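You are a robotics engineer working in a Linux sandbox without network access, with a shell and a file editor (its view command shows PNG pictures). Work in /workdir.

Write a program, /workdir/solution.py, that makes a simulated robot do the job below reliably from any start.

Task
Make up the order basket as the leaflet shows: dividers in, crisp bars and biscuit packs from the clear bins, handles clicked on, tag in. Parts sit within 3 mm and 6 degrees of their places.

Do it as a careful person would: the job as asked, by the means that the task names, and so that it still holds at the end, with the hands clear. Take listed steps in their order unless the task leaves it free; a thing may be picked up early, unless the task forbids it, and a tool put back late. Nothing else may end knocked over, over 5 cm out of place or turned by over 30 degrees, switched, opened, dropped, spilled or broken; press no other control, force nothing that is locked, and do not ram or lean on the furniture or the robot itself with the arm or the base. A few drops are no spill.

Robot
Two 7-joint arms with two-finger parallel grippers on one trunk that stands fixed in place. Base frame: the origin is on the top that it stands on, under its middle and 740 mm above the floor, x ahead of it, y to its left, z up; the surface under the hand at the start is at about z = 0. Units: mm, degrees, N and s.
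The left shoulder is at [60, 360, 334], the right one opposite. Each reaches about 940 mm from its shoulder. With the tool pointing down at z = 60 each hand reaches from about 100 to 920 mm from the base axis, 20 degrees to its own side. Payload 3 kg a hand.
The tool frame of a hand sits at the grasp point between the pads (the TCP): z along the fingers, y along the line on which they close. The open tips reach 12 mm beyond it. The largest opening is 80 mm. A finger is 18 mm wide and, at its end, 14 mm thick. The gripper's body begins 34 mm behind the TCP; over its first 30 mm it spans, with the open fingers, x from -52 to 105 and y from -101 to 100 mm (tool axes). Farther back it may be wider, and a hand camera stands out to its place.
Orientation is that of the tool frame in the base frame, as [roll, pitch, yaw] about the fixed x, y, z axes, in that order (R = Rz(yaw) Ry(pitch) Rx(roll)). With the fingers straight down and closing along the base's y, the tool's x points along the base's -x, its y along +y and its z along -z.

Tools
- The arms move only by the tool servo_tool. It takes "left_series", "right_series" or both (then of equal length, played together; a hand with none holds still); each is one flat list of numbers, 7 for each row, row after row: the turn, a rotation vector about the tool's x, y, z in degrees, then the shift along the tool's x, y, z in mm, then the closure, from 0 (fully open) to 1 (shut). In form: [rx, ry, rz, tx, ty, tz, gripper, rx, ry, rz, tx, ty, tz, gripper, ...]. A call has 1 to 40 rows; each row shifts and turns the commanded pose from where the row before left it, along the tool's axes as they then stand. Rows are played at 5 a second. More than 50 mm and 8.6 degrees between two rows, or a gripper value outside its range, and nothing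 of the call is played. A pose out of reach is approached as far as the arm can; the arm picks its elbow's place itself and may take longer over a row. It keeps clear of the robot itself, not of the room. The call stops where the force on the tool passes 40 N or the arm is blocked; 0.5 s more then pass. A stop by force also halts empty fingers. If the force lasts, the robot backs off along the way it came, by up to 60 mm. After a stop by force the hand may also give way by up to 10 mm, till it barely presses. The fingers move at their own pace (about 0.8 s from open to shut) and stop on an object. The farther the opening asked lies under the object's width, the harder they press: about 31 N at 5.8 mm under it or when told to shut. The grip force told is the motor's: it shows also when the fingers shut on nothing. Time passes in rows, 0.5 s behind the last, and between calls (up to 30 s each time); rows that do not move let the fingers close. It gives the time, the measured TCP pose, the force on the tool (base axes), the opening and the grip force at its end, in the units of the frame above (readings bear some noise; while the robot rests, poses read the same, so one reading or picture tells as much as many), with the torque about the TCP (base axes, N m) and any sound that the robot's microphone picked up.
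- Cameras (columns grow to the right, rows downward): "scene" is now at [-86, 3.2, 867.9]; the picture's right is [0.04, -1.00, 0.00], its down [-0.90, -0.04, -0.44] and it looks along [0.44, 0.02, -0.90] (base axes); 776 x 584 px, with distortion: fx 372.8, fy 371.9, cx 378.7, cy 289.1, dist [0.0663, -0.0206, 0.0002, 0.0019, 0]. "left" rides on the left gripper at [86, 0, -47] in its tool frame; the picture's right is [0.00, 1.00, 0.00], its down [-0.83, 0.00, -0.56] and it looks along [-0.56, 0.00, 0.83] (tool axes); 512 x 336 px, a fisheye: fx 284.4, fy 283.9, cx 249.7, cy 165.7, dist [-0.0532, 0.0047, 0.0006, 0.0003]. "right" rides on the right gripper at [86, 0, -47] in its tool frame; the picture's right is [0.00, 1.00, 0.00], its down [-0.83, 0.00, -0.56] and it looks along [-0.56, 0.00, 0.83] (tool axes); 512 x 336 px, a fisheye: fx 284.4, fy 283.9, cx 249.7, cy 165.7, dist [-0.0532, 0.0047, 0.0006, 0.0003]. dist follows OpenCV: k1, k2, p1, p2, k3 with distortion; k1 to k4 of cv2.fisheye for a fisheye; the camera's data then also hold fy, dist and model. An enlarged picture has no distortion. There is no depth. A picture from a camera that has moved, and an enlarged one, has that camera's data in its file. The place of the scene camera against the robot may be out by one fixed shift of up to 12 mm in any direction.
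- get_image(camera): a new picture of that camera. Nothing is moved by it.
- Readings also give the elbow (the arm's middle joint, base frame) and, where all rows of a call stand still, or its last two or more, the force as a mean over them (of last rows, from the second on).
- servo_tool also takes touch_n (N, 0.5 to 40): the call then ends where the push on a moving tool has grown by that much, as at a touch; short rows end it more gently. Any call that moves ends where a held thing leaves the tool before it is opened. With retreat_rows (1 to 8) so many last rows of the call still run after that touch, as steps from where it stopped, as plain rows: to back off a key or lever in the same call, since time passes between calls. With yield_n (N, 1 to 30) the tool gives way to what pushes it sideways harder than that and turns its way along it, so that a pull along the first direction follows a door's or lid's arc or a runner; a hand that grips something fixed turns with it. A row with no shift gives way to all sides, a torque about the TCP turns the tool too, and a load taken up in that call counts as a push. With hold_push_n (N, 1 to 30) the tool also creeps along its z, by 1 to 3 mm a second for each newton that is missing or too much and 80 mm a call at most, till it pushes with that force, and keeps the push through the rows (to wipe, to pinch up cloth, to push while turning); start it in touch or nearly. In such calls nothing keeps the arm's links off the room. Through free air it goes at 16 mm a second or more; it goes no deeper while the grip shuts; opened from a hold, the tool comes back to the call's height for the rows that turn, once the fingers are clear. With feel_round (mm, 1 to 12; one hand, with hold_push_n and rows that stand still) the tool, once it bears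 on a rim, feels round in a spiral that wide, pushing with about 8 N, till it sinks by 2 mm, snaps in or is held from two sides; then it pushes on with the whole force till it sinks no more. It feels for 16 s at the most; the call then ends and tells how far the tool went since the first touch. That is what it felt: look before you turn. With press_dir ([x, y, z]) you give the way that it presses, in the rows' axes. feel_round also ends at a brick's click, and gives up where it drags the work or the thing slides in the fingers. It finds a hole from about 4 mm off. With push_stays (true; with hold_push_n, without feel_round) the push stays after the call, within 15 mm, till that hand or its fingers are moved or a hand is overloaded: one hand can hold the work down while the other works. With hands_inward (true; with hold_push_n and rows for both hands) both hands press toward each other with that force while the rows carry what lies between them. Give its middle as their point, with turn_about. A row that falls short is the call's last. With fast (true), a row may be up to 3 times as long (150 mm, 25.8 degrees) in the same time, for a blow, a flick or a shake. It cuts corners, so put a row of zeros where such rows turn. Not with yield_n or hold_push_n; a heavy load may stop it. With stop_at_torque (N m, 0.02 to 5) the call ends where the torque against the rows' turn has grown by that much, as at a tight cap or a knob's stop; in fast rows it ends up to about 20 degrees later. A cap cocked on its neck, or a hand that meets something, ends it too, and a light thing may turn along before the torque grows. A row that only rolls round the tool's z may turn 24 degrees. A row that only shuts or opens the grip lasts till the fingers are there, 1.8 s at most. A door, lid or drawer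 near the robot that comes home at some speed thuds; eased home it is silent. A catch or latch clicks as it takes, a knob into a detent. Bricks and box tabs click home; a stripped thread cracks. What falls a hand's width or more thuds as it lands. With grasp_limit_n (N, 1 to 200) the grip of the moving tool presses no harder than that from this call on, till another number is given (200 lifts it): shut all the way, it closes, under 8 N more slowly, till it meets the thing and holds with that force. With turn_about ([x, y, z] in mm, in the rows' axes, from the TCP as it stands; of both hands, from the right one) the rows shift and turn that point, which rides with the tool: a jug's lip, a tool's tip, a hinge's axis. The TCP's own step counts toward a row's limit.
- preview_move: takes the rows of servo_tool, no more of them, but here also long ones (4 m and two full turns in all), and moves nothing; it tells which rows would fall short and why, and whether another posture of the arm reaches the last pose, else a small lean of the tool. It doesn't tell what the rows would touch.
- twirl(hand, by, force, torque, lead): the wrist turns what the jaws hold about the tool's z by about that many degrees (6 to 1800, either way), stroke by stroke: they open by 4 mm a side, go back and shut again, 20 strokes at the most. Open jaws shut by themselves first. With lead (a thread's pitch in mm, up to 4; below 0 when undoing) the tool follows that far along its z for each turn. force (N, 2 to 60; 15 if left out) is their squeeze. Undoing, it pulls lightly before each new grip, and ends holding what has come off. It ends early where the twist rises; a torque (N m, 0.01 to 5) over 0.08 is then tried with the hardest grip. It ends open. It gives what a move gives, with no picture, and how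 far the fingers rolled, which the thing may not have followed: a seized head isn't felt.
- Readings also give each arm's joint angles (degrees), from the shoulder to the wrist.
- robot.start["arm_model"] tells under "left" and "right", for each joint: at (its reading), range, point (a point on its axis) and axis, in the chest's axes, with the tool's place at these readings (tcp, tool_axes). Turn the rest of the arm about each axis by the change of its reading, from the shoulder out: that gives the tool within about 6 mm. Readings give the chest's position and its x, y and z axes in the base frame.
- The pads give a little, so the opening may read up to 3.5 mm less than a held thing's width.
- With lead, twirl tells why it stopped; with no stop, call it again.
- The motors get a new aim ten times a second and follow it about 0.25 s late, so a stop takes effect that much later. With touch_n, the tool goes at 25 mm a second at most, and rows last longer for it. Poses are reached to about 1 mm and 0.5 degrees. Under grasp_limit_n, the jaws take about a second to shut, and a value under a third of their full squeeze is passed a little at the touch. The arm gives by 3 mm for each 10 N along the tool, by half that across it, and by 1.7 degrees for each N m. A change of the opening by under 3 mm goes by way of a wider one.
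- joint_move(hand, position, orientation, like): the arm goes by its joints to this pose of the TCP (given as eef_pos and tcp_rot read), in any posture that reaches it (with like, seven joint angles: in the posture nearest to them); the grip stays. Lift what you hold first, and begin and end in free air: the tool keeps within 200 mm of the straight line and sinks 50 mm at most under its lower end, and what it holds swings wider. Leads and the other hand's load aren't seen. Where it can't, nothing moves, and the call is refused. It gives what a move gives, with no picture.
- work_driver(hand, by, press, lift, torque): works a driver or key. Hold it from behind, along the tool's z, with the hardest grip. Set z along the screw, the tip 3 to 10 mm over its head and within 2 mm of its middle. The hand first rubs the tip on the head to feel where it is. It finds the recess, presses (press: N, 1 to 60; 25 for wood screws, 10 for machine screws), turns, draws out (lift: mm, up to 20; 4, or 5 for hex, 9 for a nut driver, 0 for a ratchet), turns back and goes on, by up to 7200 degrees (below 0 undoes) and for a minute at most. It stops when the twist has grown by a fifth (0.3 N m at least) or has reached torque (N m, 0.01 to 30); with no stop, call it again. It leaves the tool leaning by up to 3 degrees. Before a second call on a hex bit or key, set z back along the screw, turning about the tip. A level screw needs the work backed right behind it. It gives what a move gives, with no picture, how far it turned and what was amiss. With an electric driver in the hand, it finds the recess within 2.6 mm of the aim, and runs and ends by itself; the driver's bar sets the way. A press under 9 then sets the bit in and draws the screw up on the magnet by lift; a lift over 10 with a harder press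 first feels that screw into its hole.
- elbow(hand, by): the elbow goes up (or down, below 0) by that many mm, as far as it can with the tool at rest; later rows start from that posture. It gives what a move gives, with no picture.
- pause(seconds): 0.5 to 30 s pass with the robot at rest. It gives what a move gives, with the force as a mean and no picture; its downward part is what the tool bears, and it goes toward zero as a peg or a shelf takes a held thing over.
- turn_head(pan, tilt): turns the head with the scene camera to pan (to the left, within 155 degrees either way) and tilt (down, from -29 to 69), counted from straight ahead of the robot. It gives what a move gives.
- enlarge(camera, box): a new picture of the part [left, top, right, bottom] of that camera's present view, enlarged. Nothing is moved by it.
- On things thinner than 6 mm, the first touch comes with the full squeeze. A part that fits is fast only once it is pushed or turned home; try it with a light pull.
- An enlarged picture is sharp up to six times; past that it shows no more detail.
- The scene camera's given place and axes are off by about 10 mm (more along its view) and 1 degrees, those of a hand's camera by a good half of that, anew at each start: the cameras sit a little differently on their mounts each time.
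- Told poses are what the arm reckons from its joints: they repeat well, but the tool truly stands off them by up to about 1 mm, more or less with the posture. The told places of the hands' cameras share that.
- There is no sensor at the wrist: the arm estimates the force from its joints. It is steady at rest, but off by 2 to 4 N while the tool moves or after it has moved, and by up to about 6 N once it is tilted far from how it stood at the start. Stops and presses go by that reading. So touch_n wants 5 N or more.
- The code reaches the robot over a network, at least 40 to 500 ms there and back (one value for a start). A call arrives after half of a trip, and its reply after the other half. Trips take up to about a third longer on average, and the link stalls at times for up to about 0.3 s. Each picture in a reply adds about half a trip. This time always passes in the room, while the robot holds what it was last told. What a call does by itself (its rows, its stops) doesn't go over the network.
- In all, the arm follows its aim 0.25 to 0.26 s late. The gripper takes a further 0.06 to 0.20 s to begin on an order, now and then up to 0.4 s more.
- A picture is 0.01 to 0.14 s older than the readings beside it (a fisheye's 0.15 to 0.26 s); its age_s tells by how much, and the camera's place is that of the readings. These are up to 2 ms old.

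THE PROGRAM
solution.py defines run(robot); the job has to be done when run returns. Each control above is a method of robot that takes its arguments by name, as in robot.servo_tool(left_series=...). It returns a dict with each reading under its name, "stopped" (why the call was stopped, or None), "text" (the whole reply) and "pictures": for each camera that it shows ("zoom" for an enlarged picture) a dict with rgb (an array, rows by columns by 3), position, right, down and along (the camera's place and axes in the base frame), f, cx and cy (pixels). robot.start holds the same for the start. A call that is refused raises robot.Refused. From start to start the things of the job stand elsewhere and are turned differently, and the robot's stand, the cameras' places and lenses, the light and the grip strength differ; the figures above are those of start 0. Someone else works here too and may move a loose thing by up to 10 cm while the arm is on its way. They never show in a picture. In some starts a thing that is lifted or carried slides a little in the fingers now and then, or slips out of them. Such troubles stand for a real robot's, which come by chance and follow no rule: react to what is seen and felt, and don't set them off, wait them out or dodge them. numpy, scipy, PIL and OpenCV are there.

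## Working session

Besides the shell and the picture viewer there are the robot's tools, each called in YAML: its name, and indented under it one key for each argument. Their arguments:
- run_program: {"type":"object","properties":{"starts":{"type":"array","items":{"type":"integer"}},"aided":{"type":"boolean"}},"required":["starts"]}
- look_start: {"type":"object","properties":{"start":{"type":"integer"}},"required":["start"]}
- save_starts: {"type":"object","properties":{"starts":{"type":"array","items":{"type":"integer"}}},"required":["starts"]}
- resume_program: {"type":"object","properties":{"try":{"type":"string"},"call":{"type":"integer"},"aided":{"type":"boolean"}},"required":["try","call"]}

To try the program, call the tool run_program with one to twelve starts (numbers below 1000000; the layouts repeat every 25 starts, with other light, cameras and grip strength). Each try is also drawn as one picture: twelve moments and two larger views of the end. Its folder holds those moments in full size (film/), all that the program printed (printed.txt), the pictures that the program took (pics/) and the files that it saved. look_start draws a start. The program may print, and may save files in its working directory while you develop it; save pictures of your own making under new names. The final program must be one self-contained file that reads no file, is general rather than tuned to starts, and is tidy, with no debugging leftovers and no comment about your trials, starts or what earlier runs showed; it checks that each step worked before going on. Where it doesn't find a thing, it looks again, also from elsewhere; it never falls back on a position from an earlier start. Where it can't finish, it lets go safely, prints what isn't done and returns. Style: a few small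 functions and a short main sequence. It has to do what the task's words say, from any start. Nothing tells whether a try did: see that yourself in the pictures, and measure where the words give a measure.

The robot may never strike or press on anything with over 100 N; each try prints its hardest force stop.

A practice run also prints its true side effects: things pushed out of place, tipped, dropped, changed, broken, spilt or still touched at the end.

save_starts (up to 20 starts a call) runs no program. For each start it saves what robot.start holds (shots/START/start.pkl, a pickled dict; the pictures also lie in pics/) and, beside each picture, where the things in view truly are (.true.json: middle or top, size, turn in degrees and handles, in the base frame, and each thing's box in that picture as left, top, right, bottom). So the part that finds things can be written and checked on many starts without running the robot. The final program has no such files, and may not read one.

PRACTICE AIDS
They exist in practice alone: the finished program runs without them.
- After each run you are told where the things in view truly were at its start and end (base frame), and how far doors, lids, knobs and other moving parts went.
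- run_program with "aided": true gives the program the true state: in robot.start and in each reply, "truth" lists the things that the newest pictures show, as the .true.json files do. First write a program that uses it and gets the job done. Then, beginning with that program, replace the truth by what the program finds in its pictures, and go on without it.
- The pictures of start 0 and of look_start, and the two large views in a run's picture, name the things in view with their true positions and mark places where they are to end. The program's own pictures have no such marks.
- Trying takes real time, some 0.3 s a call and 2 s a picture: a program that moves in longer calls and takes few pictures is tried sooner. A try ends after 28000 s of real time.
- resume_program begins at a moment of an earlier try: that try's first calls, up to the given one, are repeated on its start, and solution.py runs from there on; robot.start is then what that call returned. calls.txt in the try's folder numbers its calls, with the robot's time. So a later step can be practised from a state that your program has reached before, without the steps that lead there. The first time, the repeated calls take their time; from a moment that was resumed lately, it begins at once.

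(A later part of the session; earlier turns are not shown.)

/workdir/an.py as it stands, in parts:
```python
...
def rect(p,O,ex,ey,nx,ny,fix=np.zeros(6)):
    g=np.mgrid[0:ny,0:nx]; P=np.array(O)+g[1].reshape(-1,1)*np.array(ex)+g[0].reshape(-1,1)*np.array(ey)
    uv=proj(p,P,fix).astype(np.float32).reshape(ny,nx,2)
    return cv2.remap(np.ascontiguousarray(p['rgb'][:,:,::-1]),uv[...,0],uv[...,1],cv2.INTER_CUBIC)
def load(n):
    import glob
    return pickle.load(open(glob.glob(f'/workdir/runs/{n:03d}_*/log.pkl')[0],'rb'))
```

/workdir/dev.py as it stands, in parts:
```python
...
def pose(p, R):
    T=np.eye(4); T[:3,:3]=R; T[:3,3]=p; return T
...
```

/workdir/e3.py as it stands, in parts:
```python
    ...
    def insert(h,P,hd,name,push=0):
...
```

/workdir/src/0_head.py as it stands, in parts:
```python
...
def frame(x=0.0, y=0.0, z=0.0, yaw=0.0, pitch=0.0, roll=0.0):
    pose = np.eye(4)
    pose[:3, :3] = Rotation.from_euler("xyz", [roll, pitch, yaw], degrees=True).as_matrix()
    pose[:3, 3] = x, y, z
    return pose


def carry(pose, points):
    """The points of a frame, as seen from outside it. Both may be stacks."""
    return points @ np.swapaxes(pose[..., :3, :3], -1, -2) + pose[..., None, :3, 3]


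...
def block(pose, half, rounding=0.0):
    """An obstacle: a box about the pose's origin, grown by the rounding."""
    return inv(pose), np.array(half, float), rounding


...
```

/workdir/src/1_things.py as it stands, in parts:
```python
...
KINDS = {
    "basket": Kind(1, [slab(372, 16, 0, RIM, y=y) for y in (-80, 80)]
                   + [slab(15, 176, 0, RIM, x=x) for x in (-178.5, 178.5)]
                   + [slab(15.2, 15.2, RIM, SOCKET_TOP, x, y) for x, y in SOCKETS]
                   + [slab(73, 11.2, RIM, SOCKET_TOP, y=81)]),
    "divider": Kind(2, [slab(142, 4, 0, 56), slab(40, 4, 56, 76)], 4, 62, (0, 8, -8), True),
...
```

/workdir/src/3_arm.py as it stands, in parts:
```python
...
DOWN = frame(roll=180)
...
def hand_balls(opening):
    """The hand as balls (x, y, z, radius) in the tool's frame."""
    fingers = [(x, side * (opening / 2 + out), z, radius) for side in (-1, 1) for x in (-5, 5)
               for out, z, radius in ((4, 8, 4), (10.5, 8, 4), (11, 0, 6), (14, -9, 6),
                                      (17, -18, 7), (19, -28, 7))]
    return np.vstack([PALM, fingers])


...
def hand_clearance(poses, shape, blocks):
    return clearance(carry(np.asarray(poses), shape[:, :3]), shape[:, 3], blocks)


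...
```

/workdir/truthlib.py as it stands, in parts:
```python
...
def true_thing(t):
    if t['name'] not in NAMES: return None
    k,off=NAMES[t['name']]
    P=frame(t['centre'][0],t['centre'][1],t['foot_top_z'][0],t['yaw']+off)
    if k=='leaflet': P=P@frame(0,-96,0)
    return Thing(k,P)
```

```bash
cd /workdir; cat src/3_arm.py; cat truthlib.py; cat plan_test.py
```

```text
# --------------------------------------------------------------------------------------- arms

DOWN = frame(roll=180)
FULL_OPENING = 80.0
CAMERA = frame(86, 0, -47, pitch=-34) @ frame(yaw=90)      # in the tool's frame; z along the view
MAST = [block(frame(z=55), (0, 0, 55), 58), block(frame(-55, 0, 480, pitch=-7), (0, 0, 420), 40)]
TABLE = block(frame(z=-500), (3000, 3000, 500))


def balls(radius, xs, ys, zs):
    return [(*centre, radius) for centre in product(xs, ys, zs)]


PALM = np.array(balls(10, (-8, 8), np.linspace(-91, 91, 24), (-44,))
                + balls(21, (0,), np.linspace(-81, 81, 10), (-64, -92))
                + balls(32, (0,), (-50, 0, 50), (-92,)) + balls(20, (0,), (-80, 72), (-130,))
                + balls(6, (-46, -36), (-11, 0, 11), (-49, -63, -77))
                + balls(19, (91,), (0,), (-65,)) + balls(10, (45,), (0,), (-84,))
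                + balls(10, (62,), (0,), (-77,)) + balls(48, (0,), (0,), (-135, -165)))


def hand_balls(opening):
    """The hand as balls (x, y, z, radius) in the tool's frame."""
    fingers = [(x, side * (opening / 2 + out), z, radius) for side in (-1, 1) for x in (-5, 5)
               for out, z, radius in ((4, 8, 4), (10.5, 8, 4), (11, 0, 6), (14, -9, 6),
                                      (17, -18, 7), (19, -28, 7))]
    return np.vstack([PALM, fingers])


def load_balls(kind, in_hand):
    """A held part as balls in the tool's frame."""
    found = []
    for middle, half in KINDS[kind].solids:
        radius = min(half)
        axes = [np.linspace(radius - h, h - radius, int(h / 8) + 2) for h in half]
        found += [(*np.add(middle, p), radius) for p in set(product(*axes))]
    found = np.array(found)
    return np.c_[carry(in_hand, found[:, :3]), found[:, 3]]


def hand_clearance(poses, shape, blocks):
    return clearance(carry(np.asarray(poses), shape[:, :3]), shape[:, 3], blocks)


class Linkage:
    """An arm's kinematics, and the search for postures and for ways between them."""

    LINK_RADII = np.array([70, 75, 85, 70, 65, 65, 72, 60, 58])

    def __init__(self, start, side):
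        model = start["arm_model"][side]
        self.zero = np.array(model["at"])
        self.low, self.high = np.array(model["range"]).T
        self.points = np.array(model["point"]) + start["chest position"]
        self.axes = np.array(model["axis"]) / norm(model["axis"], axis=1)[:, None]
        self.tool = told_pose(start, side)
        self.shoulder = self.points[0]
        self.easy = np.array([0, 0, 0, 120, 0, 50, -20.0])
        spread = np.random.default_rng(0).uniform(-1, 1, (40, 7))
        self.seeds = self.easy + spread * [110, 40, 110, 45, 160, 60, 150]

    def column(self):
        x, y, z = self.shoulder
        return [block(frame(x, y, z / 2), (0, 0, z / 2), 68), block(frame(x, y, z), (0, 0, 0), 112),
                block(frame(x - 45, y, 10), (85, 60, 10), 35)]

    def chain(self, q):
        """For postures (n, 7): a point on each joint's axis, the axes and the tool's pose."""
        moved = np.tile(np.eye(4), (len(q), 1, 1))
        points, axes = [], []
        for point, axis, angles in zip(self.points, self.axes, np.radians(q - self.zero).T):
            points.append(moved[:, :3, :3] @ point + moved[:, :3, 3])
            axes.append(moved[:, :3, :3] @ axis)
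            step = np.tile(np.eye(4), (len(q), 1, 1))
            step[:, :3, :3] = Rotation.from_rotvec(np.outer(angles, axis)).as_matrix()
            step[:, :3, 3] = point - step[:, :3, :3] @ point
            moved = moved @ step
        return np.stack(points, 1), np.stack(axes, 1), moved @ self.tool

    def links(self, q):
        """Balls along the arm from the shoulder to the wrist, and the tool's pose."""
        points, _, tool = self.chain(q)
        shoulder, elbow, wrist = points[:, 1], points[:, 3], points[:, 4]
        flange = tool[:, :3, 3] - 207 * tool[:, :3, 2]
        along = [shoulder + t * (points[:, 2] - shoulder) for t in (0.45, 0.8)]
        along += [elbow + t * (wrist - elbow) for t in (0, 0.28, 0.55, 0.8, 1)]
        return np.stack(along + [flange, flange - 45 * tool[:, :3, 2]], 1), tool

    def room_left(self, q, shape, blocks):
        """How far the arm with this hand keeps from the blocks and from its own column."""
        centres, tool = self.links(q)
        return np.minimum.reduce([
            clearance(centres, self.LINK_RADII, blocks),
            clearance(centres[:, 5:], self.LINK_RADII[5:], self.column()) + 15,
            hand_clearance(tool, shape, blocks + self.column())])

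    def solve(self, q, pose, steps, ease):
        """Postures near q that reach the pose, eased away from the joints' limits, and their miss."""
        for step in range(steps):
            points, axes, tool = self.chain(q)
            miss = np.c_[(pose[:3, 3] - tool[:, :3, 3]) / 250,
                         Rotation.from_matrix(pose[:3, :3] @ tool[:, :3, :3].swapaxes(1, 2)).as_rotvec()]
            jac = np.concatenate([np.cross(axes, tool[:, None, :3, 3] - points) / 250, axes], 2)
            weight = np.clip(np.minimum(q - self.low, self.high - q) / 10, 0.1, 1)[:, :, None]
            back = weight * jac @ inv(jac.swapaxes(1, 2) @ (weight * jac) + 3e-4 * np.eye(6))
            wish = (np.exp((self.low - q) / 10) - np.exp((q - self.high) / 10)
                    + (self.easy - q) * [6, 0, 6, 0, 6, 0, 1] / 1e4) * ease * (step < steps - 4)
            miss_left = miss - np.einsum("nji,nj->ni", jac, wish)
            change = np.degrees(wish + np.einsum("nji,ni->nj", back, miss_left))
            change /= np.maximum(1, np.abs(change).max(1) / 25)[:, None]
            q = np.clip(q + change, self.low, self.high)
        return q, norm(miss, axis=1) * 250

    def posture(self, poses, blocks, now):
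        """The best posture at the last of a row of poses that the arm can follow, with its cost."""
        flanges = np.array([pose[:3, 3] - 207 * pose[:3, 2] for pose in poses])
        if norm(flanges - self.shoulder, axis=1).max() > 795:
            return None
        q, cost = np.vstack([now, self.seeds]), 0.0
        for index, pose in enumerate(poses):
            before = q
            q, miss = self.solve(q, pose, 10 if index else 45, 0.15 if index else 0.5)
            margin = np.minimum(q - self.low, self.high - q).min(1)
            cost = np.maximum(cost, np.maximum(0, 12 - margin) / 4 + np.maximum(0, 50 - q[:, 3]) / 15)
            good = (miss < 1.5) & (margin > 2.5) & (q[:, 5] < 125) & (q[:, 3] > 32)
            good &= (np.abs(q - before).max(1) < 40) | (index == 0)
            if good.any():
                good &= self.room_left(q, PALM[-2:], blocks) > 8
            q, cost = q[good], cost[good]
            if not len(q):
                return None
        cost += np.abs(q - self.easy) @ [1, 0, 2, 0, 4, 0, 1] / 400
        best = np.argmin(cost + np.abs(q - now).max(1) / 200)
        return q[best], cost[best]

    def route(self, start, goal, shape, blocks):
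        """Postures that lead from start to goal in clear straight moves of the joints."""
        def room(*stops):
            line = [np.linspace(a, b, 4 + int(np.abs(b - a).max() / 5)) for a, b in zip(stops, stops[1:])]
            return self.room_left(np.vstack(line), shape, blocks).min()

        def lifted(q, by):
            return self.solve(q[None], raised(self.chain(q[None])[2][0], by), 15, 0.2)[0][0]

        need = min(30, self.room_left(np.array([start, goal]), shape, blocks).min() - 4)
        ways = [[]] + [[lifted((start + goal) / 2, by)] for by in (80, 160, 260)]
        ways += [[lifted(start, by), lifted(goal, by)] for by in (80, 180)]
        rng = np.random.default_rng(0)
        for spread in np.linspace(5, 40, 120):
            shift = rng.normal(0, spread, 7) - [0, spread / 2, 0, spread, 0, 0, 0]
            ways.append([np.clip(start + t * (goal - start) + shift, self.low + 6, self.high - 6)
                         for t in (0.2, 0.8)])
        for way in ways:
            if room(start, *way, goal) > need:
                return way + [goal]
        raise Trouble("no clear way for the arm")


def told_pose(reading, side):
    roll, pitch, yaw = reading[side + "_tcp_rot"]
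    return frame(*reading[side + "_eef_pos"], yaw, pitch, roll)
NAMES={'small order basket':('basket',0),'basket divider':('divider',0),'pick-up tag':('tag',0),'crisp bar':('bar',90),'milk biscuit pack':('milk',90),'peach biscuit pack':('peach',90),'clip-on handle':('handle',90),'leaflet':('leaflet',0),'grooved post':('post',0)}
def true_thing(t):
    if t['name'] not in NAMES: return None
    k,off=NAMES[t['name']]
    P=frame(t['centre'][0],t['centre'][1],t['foot_top_z'][0],t['yaw']+off)
    if k=='leaflet': P=P@frame(0,-96,0)
    return Thing(k,P)
import json,pickle,sys,time
for f in ('src/0_head.py','src/1_things.py','src/3_arm.py','truthlib.py'): exec(open(f).read())
def world(s):
    th={}
    for ss in (s,s+25):
      for c in ['scene','left','right']:
        try: d=json.load(open(f'shots/{ss}/pics/000_{c}.true.json'))
        except: continue
        for t in d['things']: th[(t['name'],tuple(t['centre']))]=t
    return [x for x in map(true_thing,th.values()) if x]
if __name__=='__main__':
  for s in map(int,sys.argv[1:]):
    st=pickle.load(open(f'shots/{s}/start.pkl','rb')); W=world(s)
    L={h:Linkage(st,h) for h in('left','right')}
    print('==',s)
    for t in W:
        if t.kind not in('bar','milk','peach'): continue
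        k=KINDS[t.kind]; room=[b for o in W if o is not t and o.kind!='divider' for b in o.blocks()]+MAST+[TABLE]
        out=[]; t0=time.time()
        for h in L:
            oth=L['left' if h=='right' else 'right'].column(); best=None
            C=sorted(product((0,180),(0,15,30,-15),(0,10,-10),(0,15,-15,30,-30),k.offsets),key=lambda c:abs(c[1])/15+abs(c[2])/5+abs(c[3])/7+abs(c[4])/20)
            for flip,pi,ro,dy,ox in C:
                c=abs(pi)/15+abs(ro)/5+abs(dy)/7+abs(ox)/20
                if best and c>best[0]: break
                T=t.pose@frame(yaw=flip)@frame(ox,0,k.grip_z,dy,0,ro)@DOWN@frame(pitch=pi)
                op=min(80,k.width+12+abs(dy)*.7)
                if hand_clearance([raised(T,z) for z in(0,25,50,90)],hand_balls(op),room+oth+L[h].column()).min()<4: continue
                r=L[h].posture([raised(T,z) for z in(0,50,100,150)],room+oth,L[h].zero)
                if r and (not best or c+r[1]<best[0]): best=(c+r[1],(flip,pi,ro,dy,ox),r[0].round())
            if best: out.append('%s %.1f %s %s'%(h[0],*best[:2],best[2].astype(int).tolist()))
        if not out or min(float(o.split()[1]) for o in out)>1.5: print(t.kind,t.pose[:2,3],round(heading(t.pose)),out,'%.1fs'%(time.time()-t0))
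```

```bash
cd /workdir; cat dev.py; cat an.py; cat m.py; cat fit2.py
```

```text
import numpy as np, pickle, time
from scipy.spatial.transform import Rotation as Rot
def pose(p, R):
    T=np.eye(4); T[:3,:3]=R; T[:3,3]=p; return T
def down(yaw,pitch=0,roll=0):
    """tool x at heading yaw, then turned about own y (pitch) and own x (roll)"""
    return (Rot.from_euler('z',yaw,degrees=True)*Rot.from_euler('x',180,degrees=True)*Rot.from_euler('y',pitch,degrees=True)*Rot.from_euler('x',roll,degrees=True)).as_matrix()
class D:
    def __init__(s,robot):
        s.r=robot; s.last=robot.start; s.grip={'left':0.,'right':0.}; s.log=[]; s.cmd={h:s.T(h) for h in s.grip}
    def T(s,h):
        return pose(s.last[h+'_eef_pos'],Rot.from_euler('xyz',s.last[h+'_tcp_rot'],degrees=True).as_matrix())
    def rows(s,A,B,g,step=40,astep=8):
        rv=Rot.from_matrix(A[:3,:3].T@B[:3,:3]).as_rotvec(degrees=True); d=B[:3,3]-A[:3,3]
        n=max(1,int(np.ceil(max(np.linalg.norm(d)/step,np.linalg.norm(rv)/astep))))
        out=[];R=A[:3,:3]
        for k in range(n):
            out.append([*(rv/n),*(R.T@d/n),g]); R=R@Rot.from_rotvec(rv/n,degrees=True).as_matrix()
        return out
    def go(s,h,p,R=None,g=None,step=40,astep=8,show=True,**kw):
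        if g is not None: s.grip[h]=g
        A=s.cmd[h]; B=pose(p,A[:3,:3] if R is None else R)
        rows=s.rows(A,B,s.grip[h],step,astep)
        for k in range(0,len(rows),40):
            s.last=s.r.servo_tool(**{h+'_series':[float(v) for r in rows[k:k+40] for v in r]},**kw)
        E=s.T(h); s.cmd[h]=E if s.last['stopped'] else B
        if show: print('go',h,np.round(p,1),'err',np.round(E[:3,3]-B[:3,3],1),np.round(Rot.from_matrix(E[:3,:3]@B[:3,:3].T).as_rotvec(degrees=True),1),'q',s.last[h+'_joint angles'],'F',s.last[h+'_wrist_force'],'op',s.last[h+'_opening'],s.last['stopped'],s.last['clock'])
        return s.last
    def jm(s,h,p,R,**kw):
        try:
            s.last=s.r.joint_move(hand=h,position=[float(v) for v in p],orientation=Rot.from_matrix(R).as_euler('xyz',degrees=True).tolist(),**kw)
            s.cmd[h]=pose(p,R); print('jm',h,np.round(p,1),s.last[h+'_eef_pos'],s.last[h+'_tcp_rot'],s.last[h+'_joint angles'],s.last['stopped'],s.last['clock'])
            return True
        except s.r.Refused as e:
            print('jm refused',h,p,e); return False
    def pic(s,c,tag='',box=None):
        r=s.r.get_image(camera=c) if box is None else s.r.enlarge(camera=c,box=box)
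        p=r['pictures'][c if box is None else 'zoom']
        s.log.append(dict(tag=tag,cam=c,pic=p,read={k:v for k,v in s.last.items() if k not in('pictures','text','truth')},truth=r.get('truth')))
        return p
    def save(s):
        pickle.dump(s.log,open('log.pkl','wb'))
    def zoom(s,c,P,half,tag=''):
        ref=s.r.get_image(camera=c)['pictures'][c] if c=='scene' and not hasattr(s,'sc') else None
        if c=='scene':
            if ref is not None: s.sc=ref
            p=s.sc; v=np.array(P)-p['position']; x,y,z=v@p['right'],v@p['down'],v@p['along']
            r2=(x*x+y*y)/z/z; k=1+p['dist'][0]*r2+p['dist'][1]*r2*r2
            u,w=p['cx']+p['f']*x/z*k,p['cy']+p['f']*y/z*k; W,H=776,584
        else:
            T=s.T(c); v=T[:3,:3].T@(np.array(P)-T[:3,3])-[86,0,-47]
            x,y,z=v[1],v@[-.828,0,-.561],v@[-.561,0,.828]; r=np.hypot(x,y); th=np.arctan2(r,z); th=th*(1-.053*th*th)
            u,w=250+284*th*x/r,166+284*th*y/r; W,H=512,336
        hh=half*H/W
        u=np.clip(u,half,W-half); w=np.clip(w,hh,H-hh)
        return s.pic(c,tag,[int(u-half),int(w-hh),int(u+half),int(w+hh)])
    def aim(s,h,P,heading,pitch,dist,roll=0):
        R=down(heading,pitch,roll); al=R@[-.561,0,.828]
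        return s.go(h,np.array(P)-al*dist-R@[86,0,-47],R)
    def shut(s,h,g,**kw):
        s.grip[h]=g; s.last=s.r.servo_tool(**{h+'_series':[0,0,0,0,0,0,g]},**kw); print('grip',s.last[h+'_opening'],s.last[h+'_finger_force'],s.last[h+'_wrist_force'],s.last['clock'])
import numpy as np, cv2, pickle
from scipy.spatial.transform import Rotation as Rot
from scipy.optimize import least_squares
from scipy.ndimage import map_coordinates
def campose(p,fix=np.zeros(6)):
    R=np.array([p['right'],p['down'],p['along']]).T
    R=Rot.from_matrix(R).as_matrix()
    return R@Rot.from_rotvec(fix[3:],degrees=True).as_matrix(), np.array(p['position'])+R@fix[:3]
def proj(p,P,fix=np.zeros(6)):
    R,t=campose(p,fix); v=(np.atleast_2d(P)-t)@R
    m=p.get('model'); x,y,z=v.T
    if m=='fisheye':
        r=np.hypot(x,y)+1e-9; th=np.arctan2(r,z); k=p['dist']; t2=th*th
        s=th*(1+t2*(k[0]+t2*(k[1]+t2*(k[2]+t2*k[3]))))/r; a,b=x*s,y*s
    else:
        a,b=x/z,y/z
        if m=='radial':
            k=p['dist']; r2=a*a+b*b; s=1+r2*(k[0]+r2*(k[1]+r2*k[4]))
            a,b=a*s+2*k[2]*a*b+k[3]*(r2+2*a*a), b*s+k[2]*(r2+2*b*b)+2*k[3]*a*b
    return np.stack([p['cx']+p['f']*a,p['cy']+p.get('fy',p['f'])*b],1)
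def rect(p,O,ex,ey,nx,ny,fix=np.zeros(6)):
    g=np.mgrid[0:ny,0:nx]; P=np.array(O)+g[1].reshape(-1,1)*np.array(ex)+g[0].reshape(-1,1)*np.array(ey)
    uv=proj(p,P,fix).astype(np.float32).reshape(ny,nx,2)
    return cv2.remap(np.ascontiguousarray(p['rgb'][:,:,::-1]),uv[...,0],uv[...,1],cv2.INTER_CUBIC)
def load(n):
    import glob
    return pickle.load(open(glob.glob(f'/workdir/runs/{n:03d}_*/log.pkl')[0],'rb'))
import sys,cv2,numpy as np
out=sys.argv[1]; cols=int(sys.argv[2]); sc=float(sys.argv[3])
ims=[cv2.imread(f) for f in sys.argv[4:]]
h=max(i.shape[0] for i in ims); w=max(i.shape[1] for i in ims)
o=[]
for f,i in zip(sys.argv[4:],ims):
    c=np.zeros((h,w,3),np.uint8); c[:i.shape[0],:i.shape[1]]=i
    c=cv2.resize(c,None,fx=sc,fy=sc,interpolation=cv2.INTER_CUBIC if sc>1 else cv2.INTER_AREA)
    cv2.putText(c,f.split('/')[-1],(4,14),0,0.45,(0,255,255),1)
    o.append(c)
while len(o)%cols: o.append(o[0]*0)
cv2.imwrite(out,np.vstack([np.hstack(o[k:k+cols]) for k in range(0,len(o),cols)]))
exec(open('fit1.py').read().split("x=x0.copy()")[0])
x=np.load('fit0.npy'); 
grp={};G_=[]
for l in L:
    k=tuple(l['read']['right_eef_pos']); G_.append(grp.setdefault(k,len(grp)))
ng=len(grp); x[[5,8,11,15]]-=1.8; x[3]=186; x[8]=78; x0=x.copy()
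pv=np.zeros((ng,6)); intr=np.zeros(4)
def P2(l,intr):
    p=dict(l['pic'])
    s=p['f']/284.4; p['f']=p['f']*(1+intr[0]/100); p['fy']=p.get('fy',l['pic']['f'])*(1+intr[0]/100); p['cx']+=intr[1]*s; p['cy']+=intr[2]*s
    if 'dist' in p: p['dist']=p['dist']+[intr[3]/100,0,0,0]
    return p
for reach,fi in ((3,0),(2,0),(1.5,0),(1,0),(1,0),(0.8,0),(0.8,1),(0.8,1)):
    obs=[]; P,T=pts(x); N=np.cross(T,[0,0,1])
    for l,gi in zip(L,G_):
        p=P2(l,intr); g=cv2.GaussianBlur(p['rgb'].astype(np.float32).mean(2),(0,0),0.6); fx=x[-6:]+pv[gi]; H=g.shape[0]
        u=proj(p,P,fx); t=proj(p,P+T*.1,fx)-u; t/=np.linalg.norm(t,axis=1)[:,None]; n=np.stack([-t[:,1],t[:,0]],1)
        dn=((proj(p,P+N*.1,fx)-u)*n).sum(1)*10; n*=np.sign(dn)[:,None]
        C=campose(p,fx)[1]; sc=p['f']/np.linalg.norm(P-C,axis=1)
        ok=(u[:,0]>8)&(u[:,0]<504)&(u[:,1]>8)&(u[:,1]<(270 if 'model' in p else H-8))&((P-C)@p['along']>30)
        ok&=(pol>0)|(((C-P)*N).sum(1)<0)
        ok&=(pol<0)|(np.abs(((C-P)*N).sum(1))<0.4*(C[2]-78))
        s=np.linspace(-reach,reach,41)
        Q=u[:,None]+n[:,None]*(s[None,:]*sc[:,None])[...,None]
        f=lambda Q:map_coordinates(g,[Q[...,1],Q[...,0]],order=3,mode='nearest')
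        G=(f(Q+n[:,None]*.5)-f(Q-n[:,None]*.5))*pol[:,None]
        k=G.argmax(1); ok&=(k>0)&(k<40)&(G.max(1)>3)
        obs.append((l,gi,np.where(ok)[0],Q[np.arange(len(k)),k][ok],n[ok],sc[ok]))
    free=np.ones(len(x),bool); free[[3,8]]=False; nf=free.sum()
    def res(y):
        z=x.copy(); z[free]=y[:nf]; P,_=pts(z); v=y[nf+4:].reshape(-1,6); it=y[nf:nf+4]
        return np.concatenate([((proj(P2(l,it),P[i],z[-6:]+v[gi])-q)*n).sum(1)/sc for l,gi,i,q,n,sc in obs]+[(z-x0)*0.01,(v*[1,1,1,6,6,6]).ravel()*.1,it*(0.01 if fi else 100)])
    r=least_squares(res,np.r_[x[free],intr,pv.ravel()],loss='cauchy',f_scale=reach/5,max_nfev=12); x[free]=r.x[:nf]; intr=r.x[nf:nf+4]; pv=r.x[nf+4:].reshape(-1,6)
    print(reach,len(r.fun),np.median(abs(r.fun)).round(3),intr.round(2))
    if reach==0.8: print({k:round(v,2) for k,v in zip(names,x.tolist())},x[-6:].round(2))
print(pv.round(2)); pickle.dump((x,pv,G_),open('fit2.pkl','wb'))
```

View /workdir/start0/pics/000_scene.png

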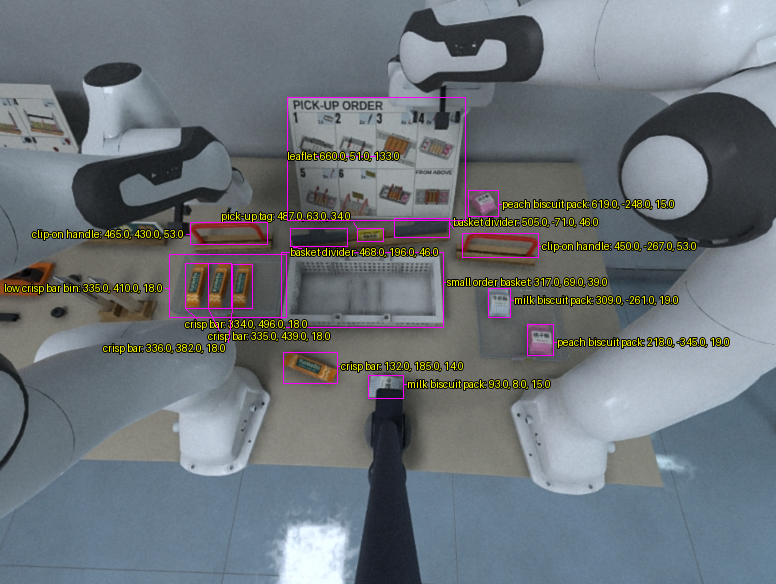

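```bash
cd /workdir; ls runs/004_start0/pics runs/005_start0/pics v | head -120; cat shots/0/pics/000_scene.true.json | head -c 2500
```

```text
runs/004_start0/pics:
000_left.json
000_left.png
000_right.json
000_right.png
000_scene.json
000_scene.png
003_scene.json
003_scene.png
004_zoom.json
004_zoom.png

runs/005_start0/pics:
000_left.json
000_left.png
000_right.json
000_right.png
000_scene.json
000_scene.png
005_scene.json
005_scene.png
007_zoom.json
007_zoom.png
008_zoom.json
008_zoom.png
009_zoom.json
009_zoom.png
010_zoom.json
010_zoom.png
011_zoom.json
011_zoom.png
012_zoom.json
012_zoom.png
013_zoom.json
013_zoom.png
014_zoom.json
014_zoom.png
015_zoom.json
015_zoom.png
016_zoom.json
016_zoom.png
017_zoom.json
017_zoom.png
018_zoom.json
018_zoom.png
019_zoom.json
019_zoom.png

v:
a.png
b.png
c.png
sheet0.png
sheet12.png
sheet16.png
sheet20.png
sheet24.png
sheet4.png
sheet8.png
{"time_s": 0.0, "things": [{"name": "small order basket", "centre": [317.0, 69.0, 39.0], "size": [372.0, 177.0, 78.0], "yaw": -89.0, "tilt": 0, "foot_top_z": [0.0, 78.0], "box": [281, 252, 443, 327]}, {"name": "basket divider", "centre": [468.0, 196.0, 46.0], "size": [142.0, 4.0, 76.0], "yaw": -82.0, "tilt": 0, "foot_top_z": [8.0, 84.0], "box": [290, 228, 347, 246]}, {"name": "basket divider", "centre": [505.0, -71.0, 46.0], "size": [142.0, 4.0, 76.0], "yaw": -82.0, "tilt": 0, "foot_top_z": [8.0, 84.0], "box": [394, 218, 449, 237]}, {"name": "pick-up tag", "centre": [487.0, 63.0, 34.0], "size": [66.0, 4.0, 52.0], "yaw": -82.0, "tilt": 0, "foot_top_z": [8.0, 60.0], "box": [357, 228, 383, 241]}, {"name": "crisp bar", "centre": [334.0, 496.0, 18.0], "size": [30.0, 125.0, 28.0], "yaw": -87.0, "tilt": 0, "foot_top_z": [4.0, 32.0], "box": [185, 263, 208, 308]}, {"name": "crisp bar", "centre": [335.0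, 439.0, 18.0], "size": [30.0, 125.0, 28.0], "yaw": -90.0, "tilt": 0, "foot_top_z": [4.0, 32.0], "box": [208, 263, 231, 308]}, {"name": "crisp bar", "centre": [336.0, 382.0, 18.0], "size": [30.0, 125.0, 28.0], "yaw": -88.0, "tilt": 0, "foot_top_z": [4.0, 32.0], "box": [232, 264, 252, 308]}, {"name": "crisp bar", "centre": [132.0, 185.0, 14.0], "size": [30.0, 125.0, 28.0], "yaw": 161.0, "tilt": 0, "foot_top_z": [0.0, 28.0], "box": [283, 352, 337, 383]}, {"name": "milk biscuit pack", "centre": [93.0, 8.0, 15.0], "size": [47.0, 73.0, 30.0], "yaw": 176.0, "tilt": 0, "foot_top_z": [0.0, 30.0], "box": [368, 375, 403, 398]}, {"name": "milk biscuit pack", "centre": [309.0, -261.0, 19.0], "size": [47.0, 73.0, 30.0], "yaw": -92.0, "tilt": 0, "foot_top_z": [4.0, 34.0], "box": [488, 288, 510, 317]}, {"name": "peach biscuit pack", "centre": [218.0, -345.0, 19.0], "size": [47.0, 73.0, 30.0], "yaw": -92.0, "tilt": 0, "foot_top_z": [4.0, 34.0], "box": [527, 324, 553, 355]}, {"name": "peach biscuit pack", "centre": [619.0, -248.0, 15.0], "size": [47.0, 73.0, 30.0], "yaw": -60.0, "tilt": 0, "foot_top_z": [0.0, 30.0], "box": [468, 190, 498, 216]}, {"name": "clip-on handle", "centre": [465.0, 430.0, 53.0], "size": [10.0, 172.0, 90.0], "yaw": 4.0, "tilt": 0, "foot_top_z": [8.0, 98.0], "box": [190, 222, 267, 244]}, {"name": "clip-on handle", "centre": [450.0, -267.0, 53.0], "size": [10.0, 172.0, 90.0], "yaw": -4.0, "tilt": 0, "foot_top_z": [8.0, 98.0], "box": [462, 233, 538, 257]}, {"name": "low crisp bar bin", "centre": [335.0, 410.0, 18.0], "size": [255.0, 160.0, 36.0], "yaw": -89.0, "ti
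```

```bash
cd /workdir; rm -f v/a.png; python3 m.py v/a.png 2 1 runs/005_start0/pics/007_zoom.png runs/005_start0/pics/008_zoom.png runs/005_start0/pics/009_zoom.png runs/005_start0/pics/010_zoom.png
```

```text
(no output)
```

View /workdir/v/a.png

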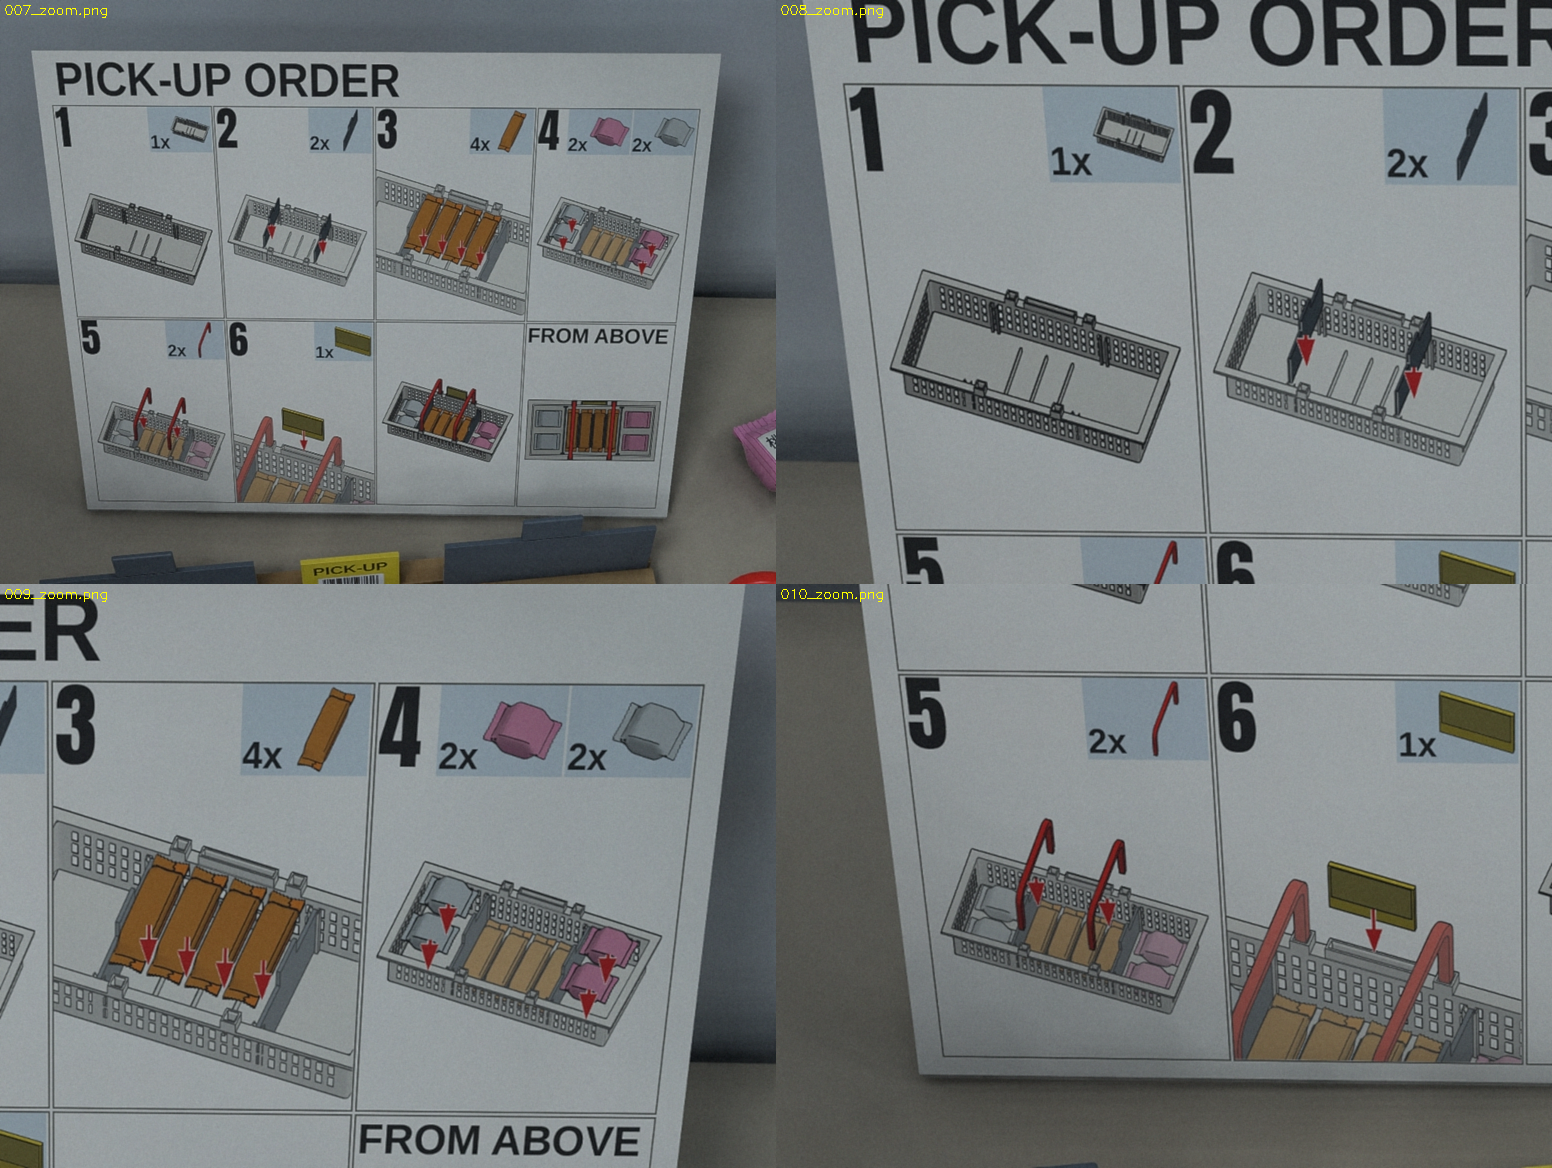

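```bash
cd /workdir; cat > /tmp/leaf.py <<'E'
import sys,json,pickle; sys.path.insert(0,'/workdir')
from an import *
tiles=[]
for s in range(25):
    st=pickle.load(open(f'shots/{s}/start.pkl','rb')); p=st['pictures']['scene']
    T=json.load(open(f'shots/{s}/pics/000_scene.true.json'))['things']
    bk=[t for t in T if t['name']=='small order basket']
    L=[t for t in T if t['name']=='leaflet']
    if bk: L.sort(key=lambda t:abs(t['centre'][1]-bk[0]['centre'][1]))
    if not L: tiles.append(np.zeros((220,310,3),np.uint8)); continue
    t=L[0]; a=np.radians(t['yaw']); ex=np.array([np.cos(a),np.sin(a),0]); ey=np.array([-np.sin(a),np.cos(a),0])
    up=ey*np.sin(np.radians(27))+np.array([0,0,1])*np.cos(np.radians(27))
    O=np.array([*t['centre'][:2],0])-96*ey-ex*232+up*315
    im=rect(p,O,ex*1.5,-up*1.5,310,220); im=np.clip(im*(200/np.percentile(im,85)),0,255).astype(np.uint8)
    cv2.putText(im,str(s),(2,14),0,.5,(0,255,255),1); tiles.append(im)
cv2.imwrite('v/a.png',np.vstack([np.hstack(tiles[k:k+5]) for k in range(0,25,5)]))
E
rm -f v/a.png; python3 /tmp/leaf.py
```

```text
(no output)
```

View /workdir/v/a.png

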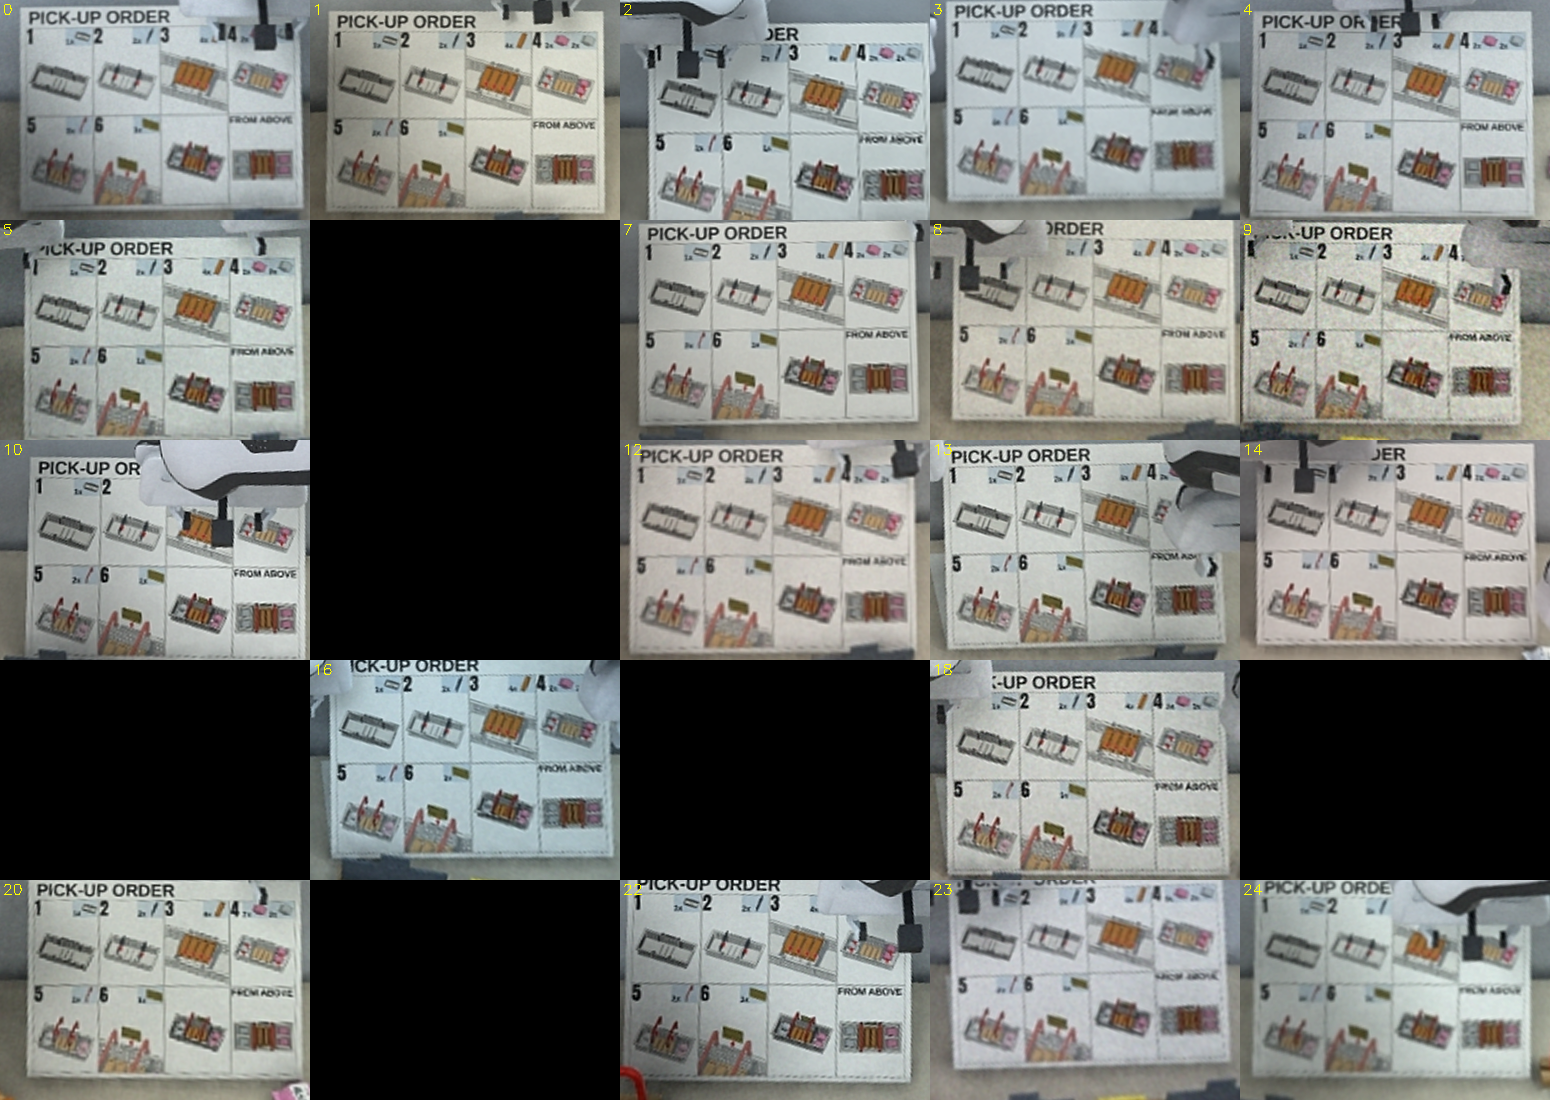

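```bash
cd /workdir; cat > /tmp/gaps.py <<'E'
import json,sys
for f in ('src/0_head.py','src/1_things.py','src/3_arm.py','truthlib.py'): exec(open(f).read())
def alltruth(s):
    th=[]
    for ss in (s,s+25):
      for c in ['scene','left','right']:
        try: d=json.load(open(f'shots/{ss}/pics/000_{c}.true.json'))
        except: continue
        for t in d['things']:
            if not any(o['name']==t['name'] and norm(np.subtract(o['centre'],t['centre']))<15 for o in th): th.append(t)
    return th
def bx(t): return block(frame(*t['centre'],t['yaw']),np.array(t['size'])/2)
if __name__=='__main__':
  names=set()
  for s in range(25):
    T=alltruth(s); out=[]
    for t in T:
        names.add((t['name'],tuple(t['size'])))
        th=true_thing(t)
        if not th or th.kind not in('bar','milk','peach','handle'): continue
        k=KINDS[th.kind]; G=th.pose@frame(0,0,k.grip_z)@DOWN
        for o in T:
            if o is t or o['name'] in ('crisp bar','basket divider'): continue
            inside = 'bin' in o['name'] and t['foot_top_z'][0]==4
            if inside: continue
            c=[hand_clearance([G@frame(yaw=f)@frame(z=-z) for z in (0,50,100)],hand_balls(k.width+12),[bx(o)]).min() for f in (0,180)]
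            if max(c)<15: out.append('%s-%s %.0f'%(th.kind,o['name'][-14:],max(c)))
    from collections import Counter
    c=Counter(true_thing(t).kind for t in T if true_thing(t))
    print(s,[c[k] for k in KINDS],out)
  for n in sorted(names): print(n)
E
python3 /tmp/gaps.py; grep -n joint_move -B1 -A1 runs/009_start0/calls.txt | head -40
```

```text
0 [1, 2, 4, 2, 2, 2, 1] ['bar-l order basket -4', 'peach-leaflet -5']
1 [1, 2, 4, 2, 2, 2, 1] ['bar-clip-on handle 7', 'bar-l order basket 1', 'milk-l order basket 2']
2 [1, 2, 4, 2, 2, 2, 1] ['bar-l order basket -8', 'milk-l order basket -13']
3 [1, 2, 4, 2, 2, 2, 1] ['bar-l order basket -14']
4 [1, 2, 4, 2, 2, 2, 1] ['bar-l order basket 2', 'milk-l order basket 15']
5 [1, 2, 4, 2, 2, 2, 1] ['bar-l order basket -11', 'peach-l order basket -17']
6 [1, 2, 4, 2, 2, 2, 1] ['bar-clip-on handle 1', 'bar- crisp bar bin 11', 'milk-l order basket -17', 'milk-pick-up tag 12', 'milk-clip-on handle -7', 'peach-l order basket -7']
7 [1, 2, 4, 2, 2, 2, 1] ['bar-l order basket -14', 'milk-l order basket -4']
8 [1, 2, 4, 2, 2, 2, 1] ['bar-l order basket 10', 'bar-l order basket -14', 'milk-l order basket -4', 'milk-h biscuit pack 12', 'peach-k biscuit pack 12', 'peach-k biscuit pack 14']
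9 [1, 2, 4, 2, 2, 2, 1] ['bar-l order basket -14', 'milk-clip-on handle -17']
10 [1, 2, 4, 2, 2, 2, 1] ['bar-l order basket -14']
11 [1, 2, 4, 2, 2, 2, 1] ['milk-leaflet -7', 'milk-h biscuit pack 11', 'peach-scuit pack bin 13']
12 [1, 2, 4, 2, 1, 2, 1] ['bar-l order basket -14']
13 [1, 2, 4, 2, 1, 2, 1] ['bar-l order basket -12', 'milk-clip-on handle 2']
14 [1, 2, 4, 2, 2, 2, 1] ['bar-l order basket -18', 'bar-l order basket 11', 'milk-clip-on handle 11', 'milk-leaflet -25', 'milk- handle holder 12', 'milk-l order basket 5', 'peach-scuit pack bin 8', 'peach-k biscuit pack 10']
15 [1, 2, 4, 2, 2, 2, 1] ['bar-l order basket -4', 'milk-l order basket -13', 'peach-scuit pack bin 8']
16 [1, 2, 4, 2, 2, 2, 1] []
17 [1, 2, 4, 2, 2, 2, 1] ['bar-l order basket -9', 'peach-l order basket 4']
18 [1, 2, 4, 1, 2, 2, 1] ['milk-l order basket -11', 'peach-leaflet -11']
19 [1, 2, 4, 2, 2, 2, 1] ['bar-l order basket -7', 'milk-l order basket -13']
20 [1, 2, 4, 2, 2, 2, 1] ['bar-clip-on handle -22', 'bar-l order basket 9', 'peach-leaflet -49', 'peach-clip-on handle 6']
21 [1, 2, 4, 2, 2, 2, 1] ['bar-l order basket 2', 'milk-l order basket -17']
22 [1, 2, 4, 2, 2, 2, 1] ['bar-clip-on handle -21', 'handle-leaflet 2']
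23 [1, 2, 4, 2, 2, 2, 1] ['milk-l order basket -13', 'peach-scuit pack bin 1']
24 [1, 2, 4, 2, 2, 2, 1] ['bar-l order basket -10', 'peach-clip-on handle 12']
('basket divider', (142.0, 4.0, 76.0))
('clip-on handle', (10.0, 172.0, 90.0))
('crisp bar', (30.0, 125.0, 28.0))
('divider holder', (420.0, 44.0, 20.0))
('grooved post', (20.0, 20.0, 184.0))
('leaflet', (420.0, 193.0, 265.0))
('left handle holder', (200.0, 44.0, 20.0))
('low biscuit pack bin', (190.0, 185.0, 36.0))
('low crisp bar bin', (255.0, 160.0, 36.0))
('milk biscuit pack', (47.0, 73.0, 30.0))
('name board', (256.0, 4.0, 72.0))
('peach biscuit pack', (47.0, 73.0, 30.0))
('pick-up tag', (66.0, 4.0, 52.0))
('right handle holder', (200.0, 44.0, 20.0))
('small order basket', (372.0, 177.0, 78.0))
6-6 8.8 s servo_tool
7:7 10.3 s joint_move
8:8 13.1 s joint_move
9:9 16.0 s joint_move
10:10 18.9 s joint_move
11:11 22.8 s joint_move
12:12 26.6 s joint_move
13:13 31.6 s joint_move
14:14 36.5 s joint_move
15:15 40.6 s joint_move
16:16 44.7 s joint_move
17:17 47.7 s joint_move
18:18 50.8 s joint_move
19:19 54.8 s joint_move
20:20 58.7 s joint_move
21:21 63.6 s joint_move
22:22 68.5 s joint_move
23:23 72.8 s joint_move
24:24 77.2 s joint_move
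25:25 81.1 s joint_move
26:26 85.0 s joint_move
27:27 89.2 s joint_move
28:28 93.5 s joint_move
29:29 97.6 s joint_move
30:30 101.7 s joint_move
31:31 107.3 s joint_move
32:32 112.8 s joint_move
33:33 117.4 s joint_move
34:34 122.0 s joint_move
35:35 126.6 s joint_move
36:36 131.2 s joint_move
```

```bash
cd /workdir; cp /tmp/gaps.py gaps.py; cat > /tmp/lay.py <<'E'
import sys; sys.path.insert(0,'/workdir')
from gaps import *
COL={'crisp bar':(0,140,255),'milk biscuit pack':(255,160,0),'peach biscuit pack':(200,100,255),'clip-on handle':(0,0,220),'pick-up tag':(0,200,200),'basket divider':(60,60,60)}
tiles=[]
for s in range(25):
    T=alltruth(s); im=np.full((250,520,3),255,np.uint8); sc=.28
    px=lambda p:(int(230-p[1]*sc),int(235-p[0]*sc))
    for t in T:
        c=carry(frame(*t['centre'],t['yaw']),np.array([[-1,-1,0],[1,-1,0],[1,1,0],[-1,1,0]])*np.array(t['size'])/2)
        pts=np.array([px(p) for p in c])
        if t['name'] in COL: cv2.fillPoly(im,[pts],COL[t['name']])
        cv2.polylines(im,[pts],True,COL.get(t['name'],(130,130,130)),1)
    for p,r in(((0,0),55),((60,360),70),((60,-360),70)): cv2.circle(im,px(p),int(r*sc),(0,0,0),1)
    cv2.putText(im,str(s),(2,16),0,.6,(0,0,0),2); im[-1]=0; im[:,-1]=0; tiles.append(im)
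tiles+= [tiles[0]*0]*2
cv2.imwrite('v/lay.png',np.vstack([np.hstack(tiles[k:k+3]) for k in range(0,27,3)]))
E
python3 /tmp/lay.py
```

```text
(no output)
```

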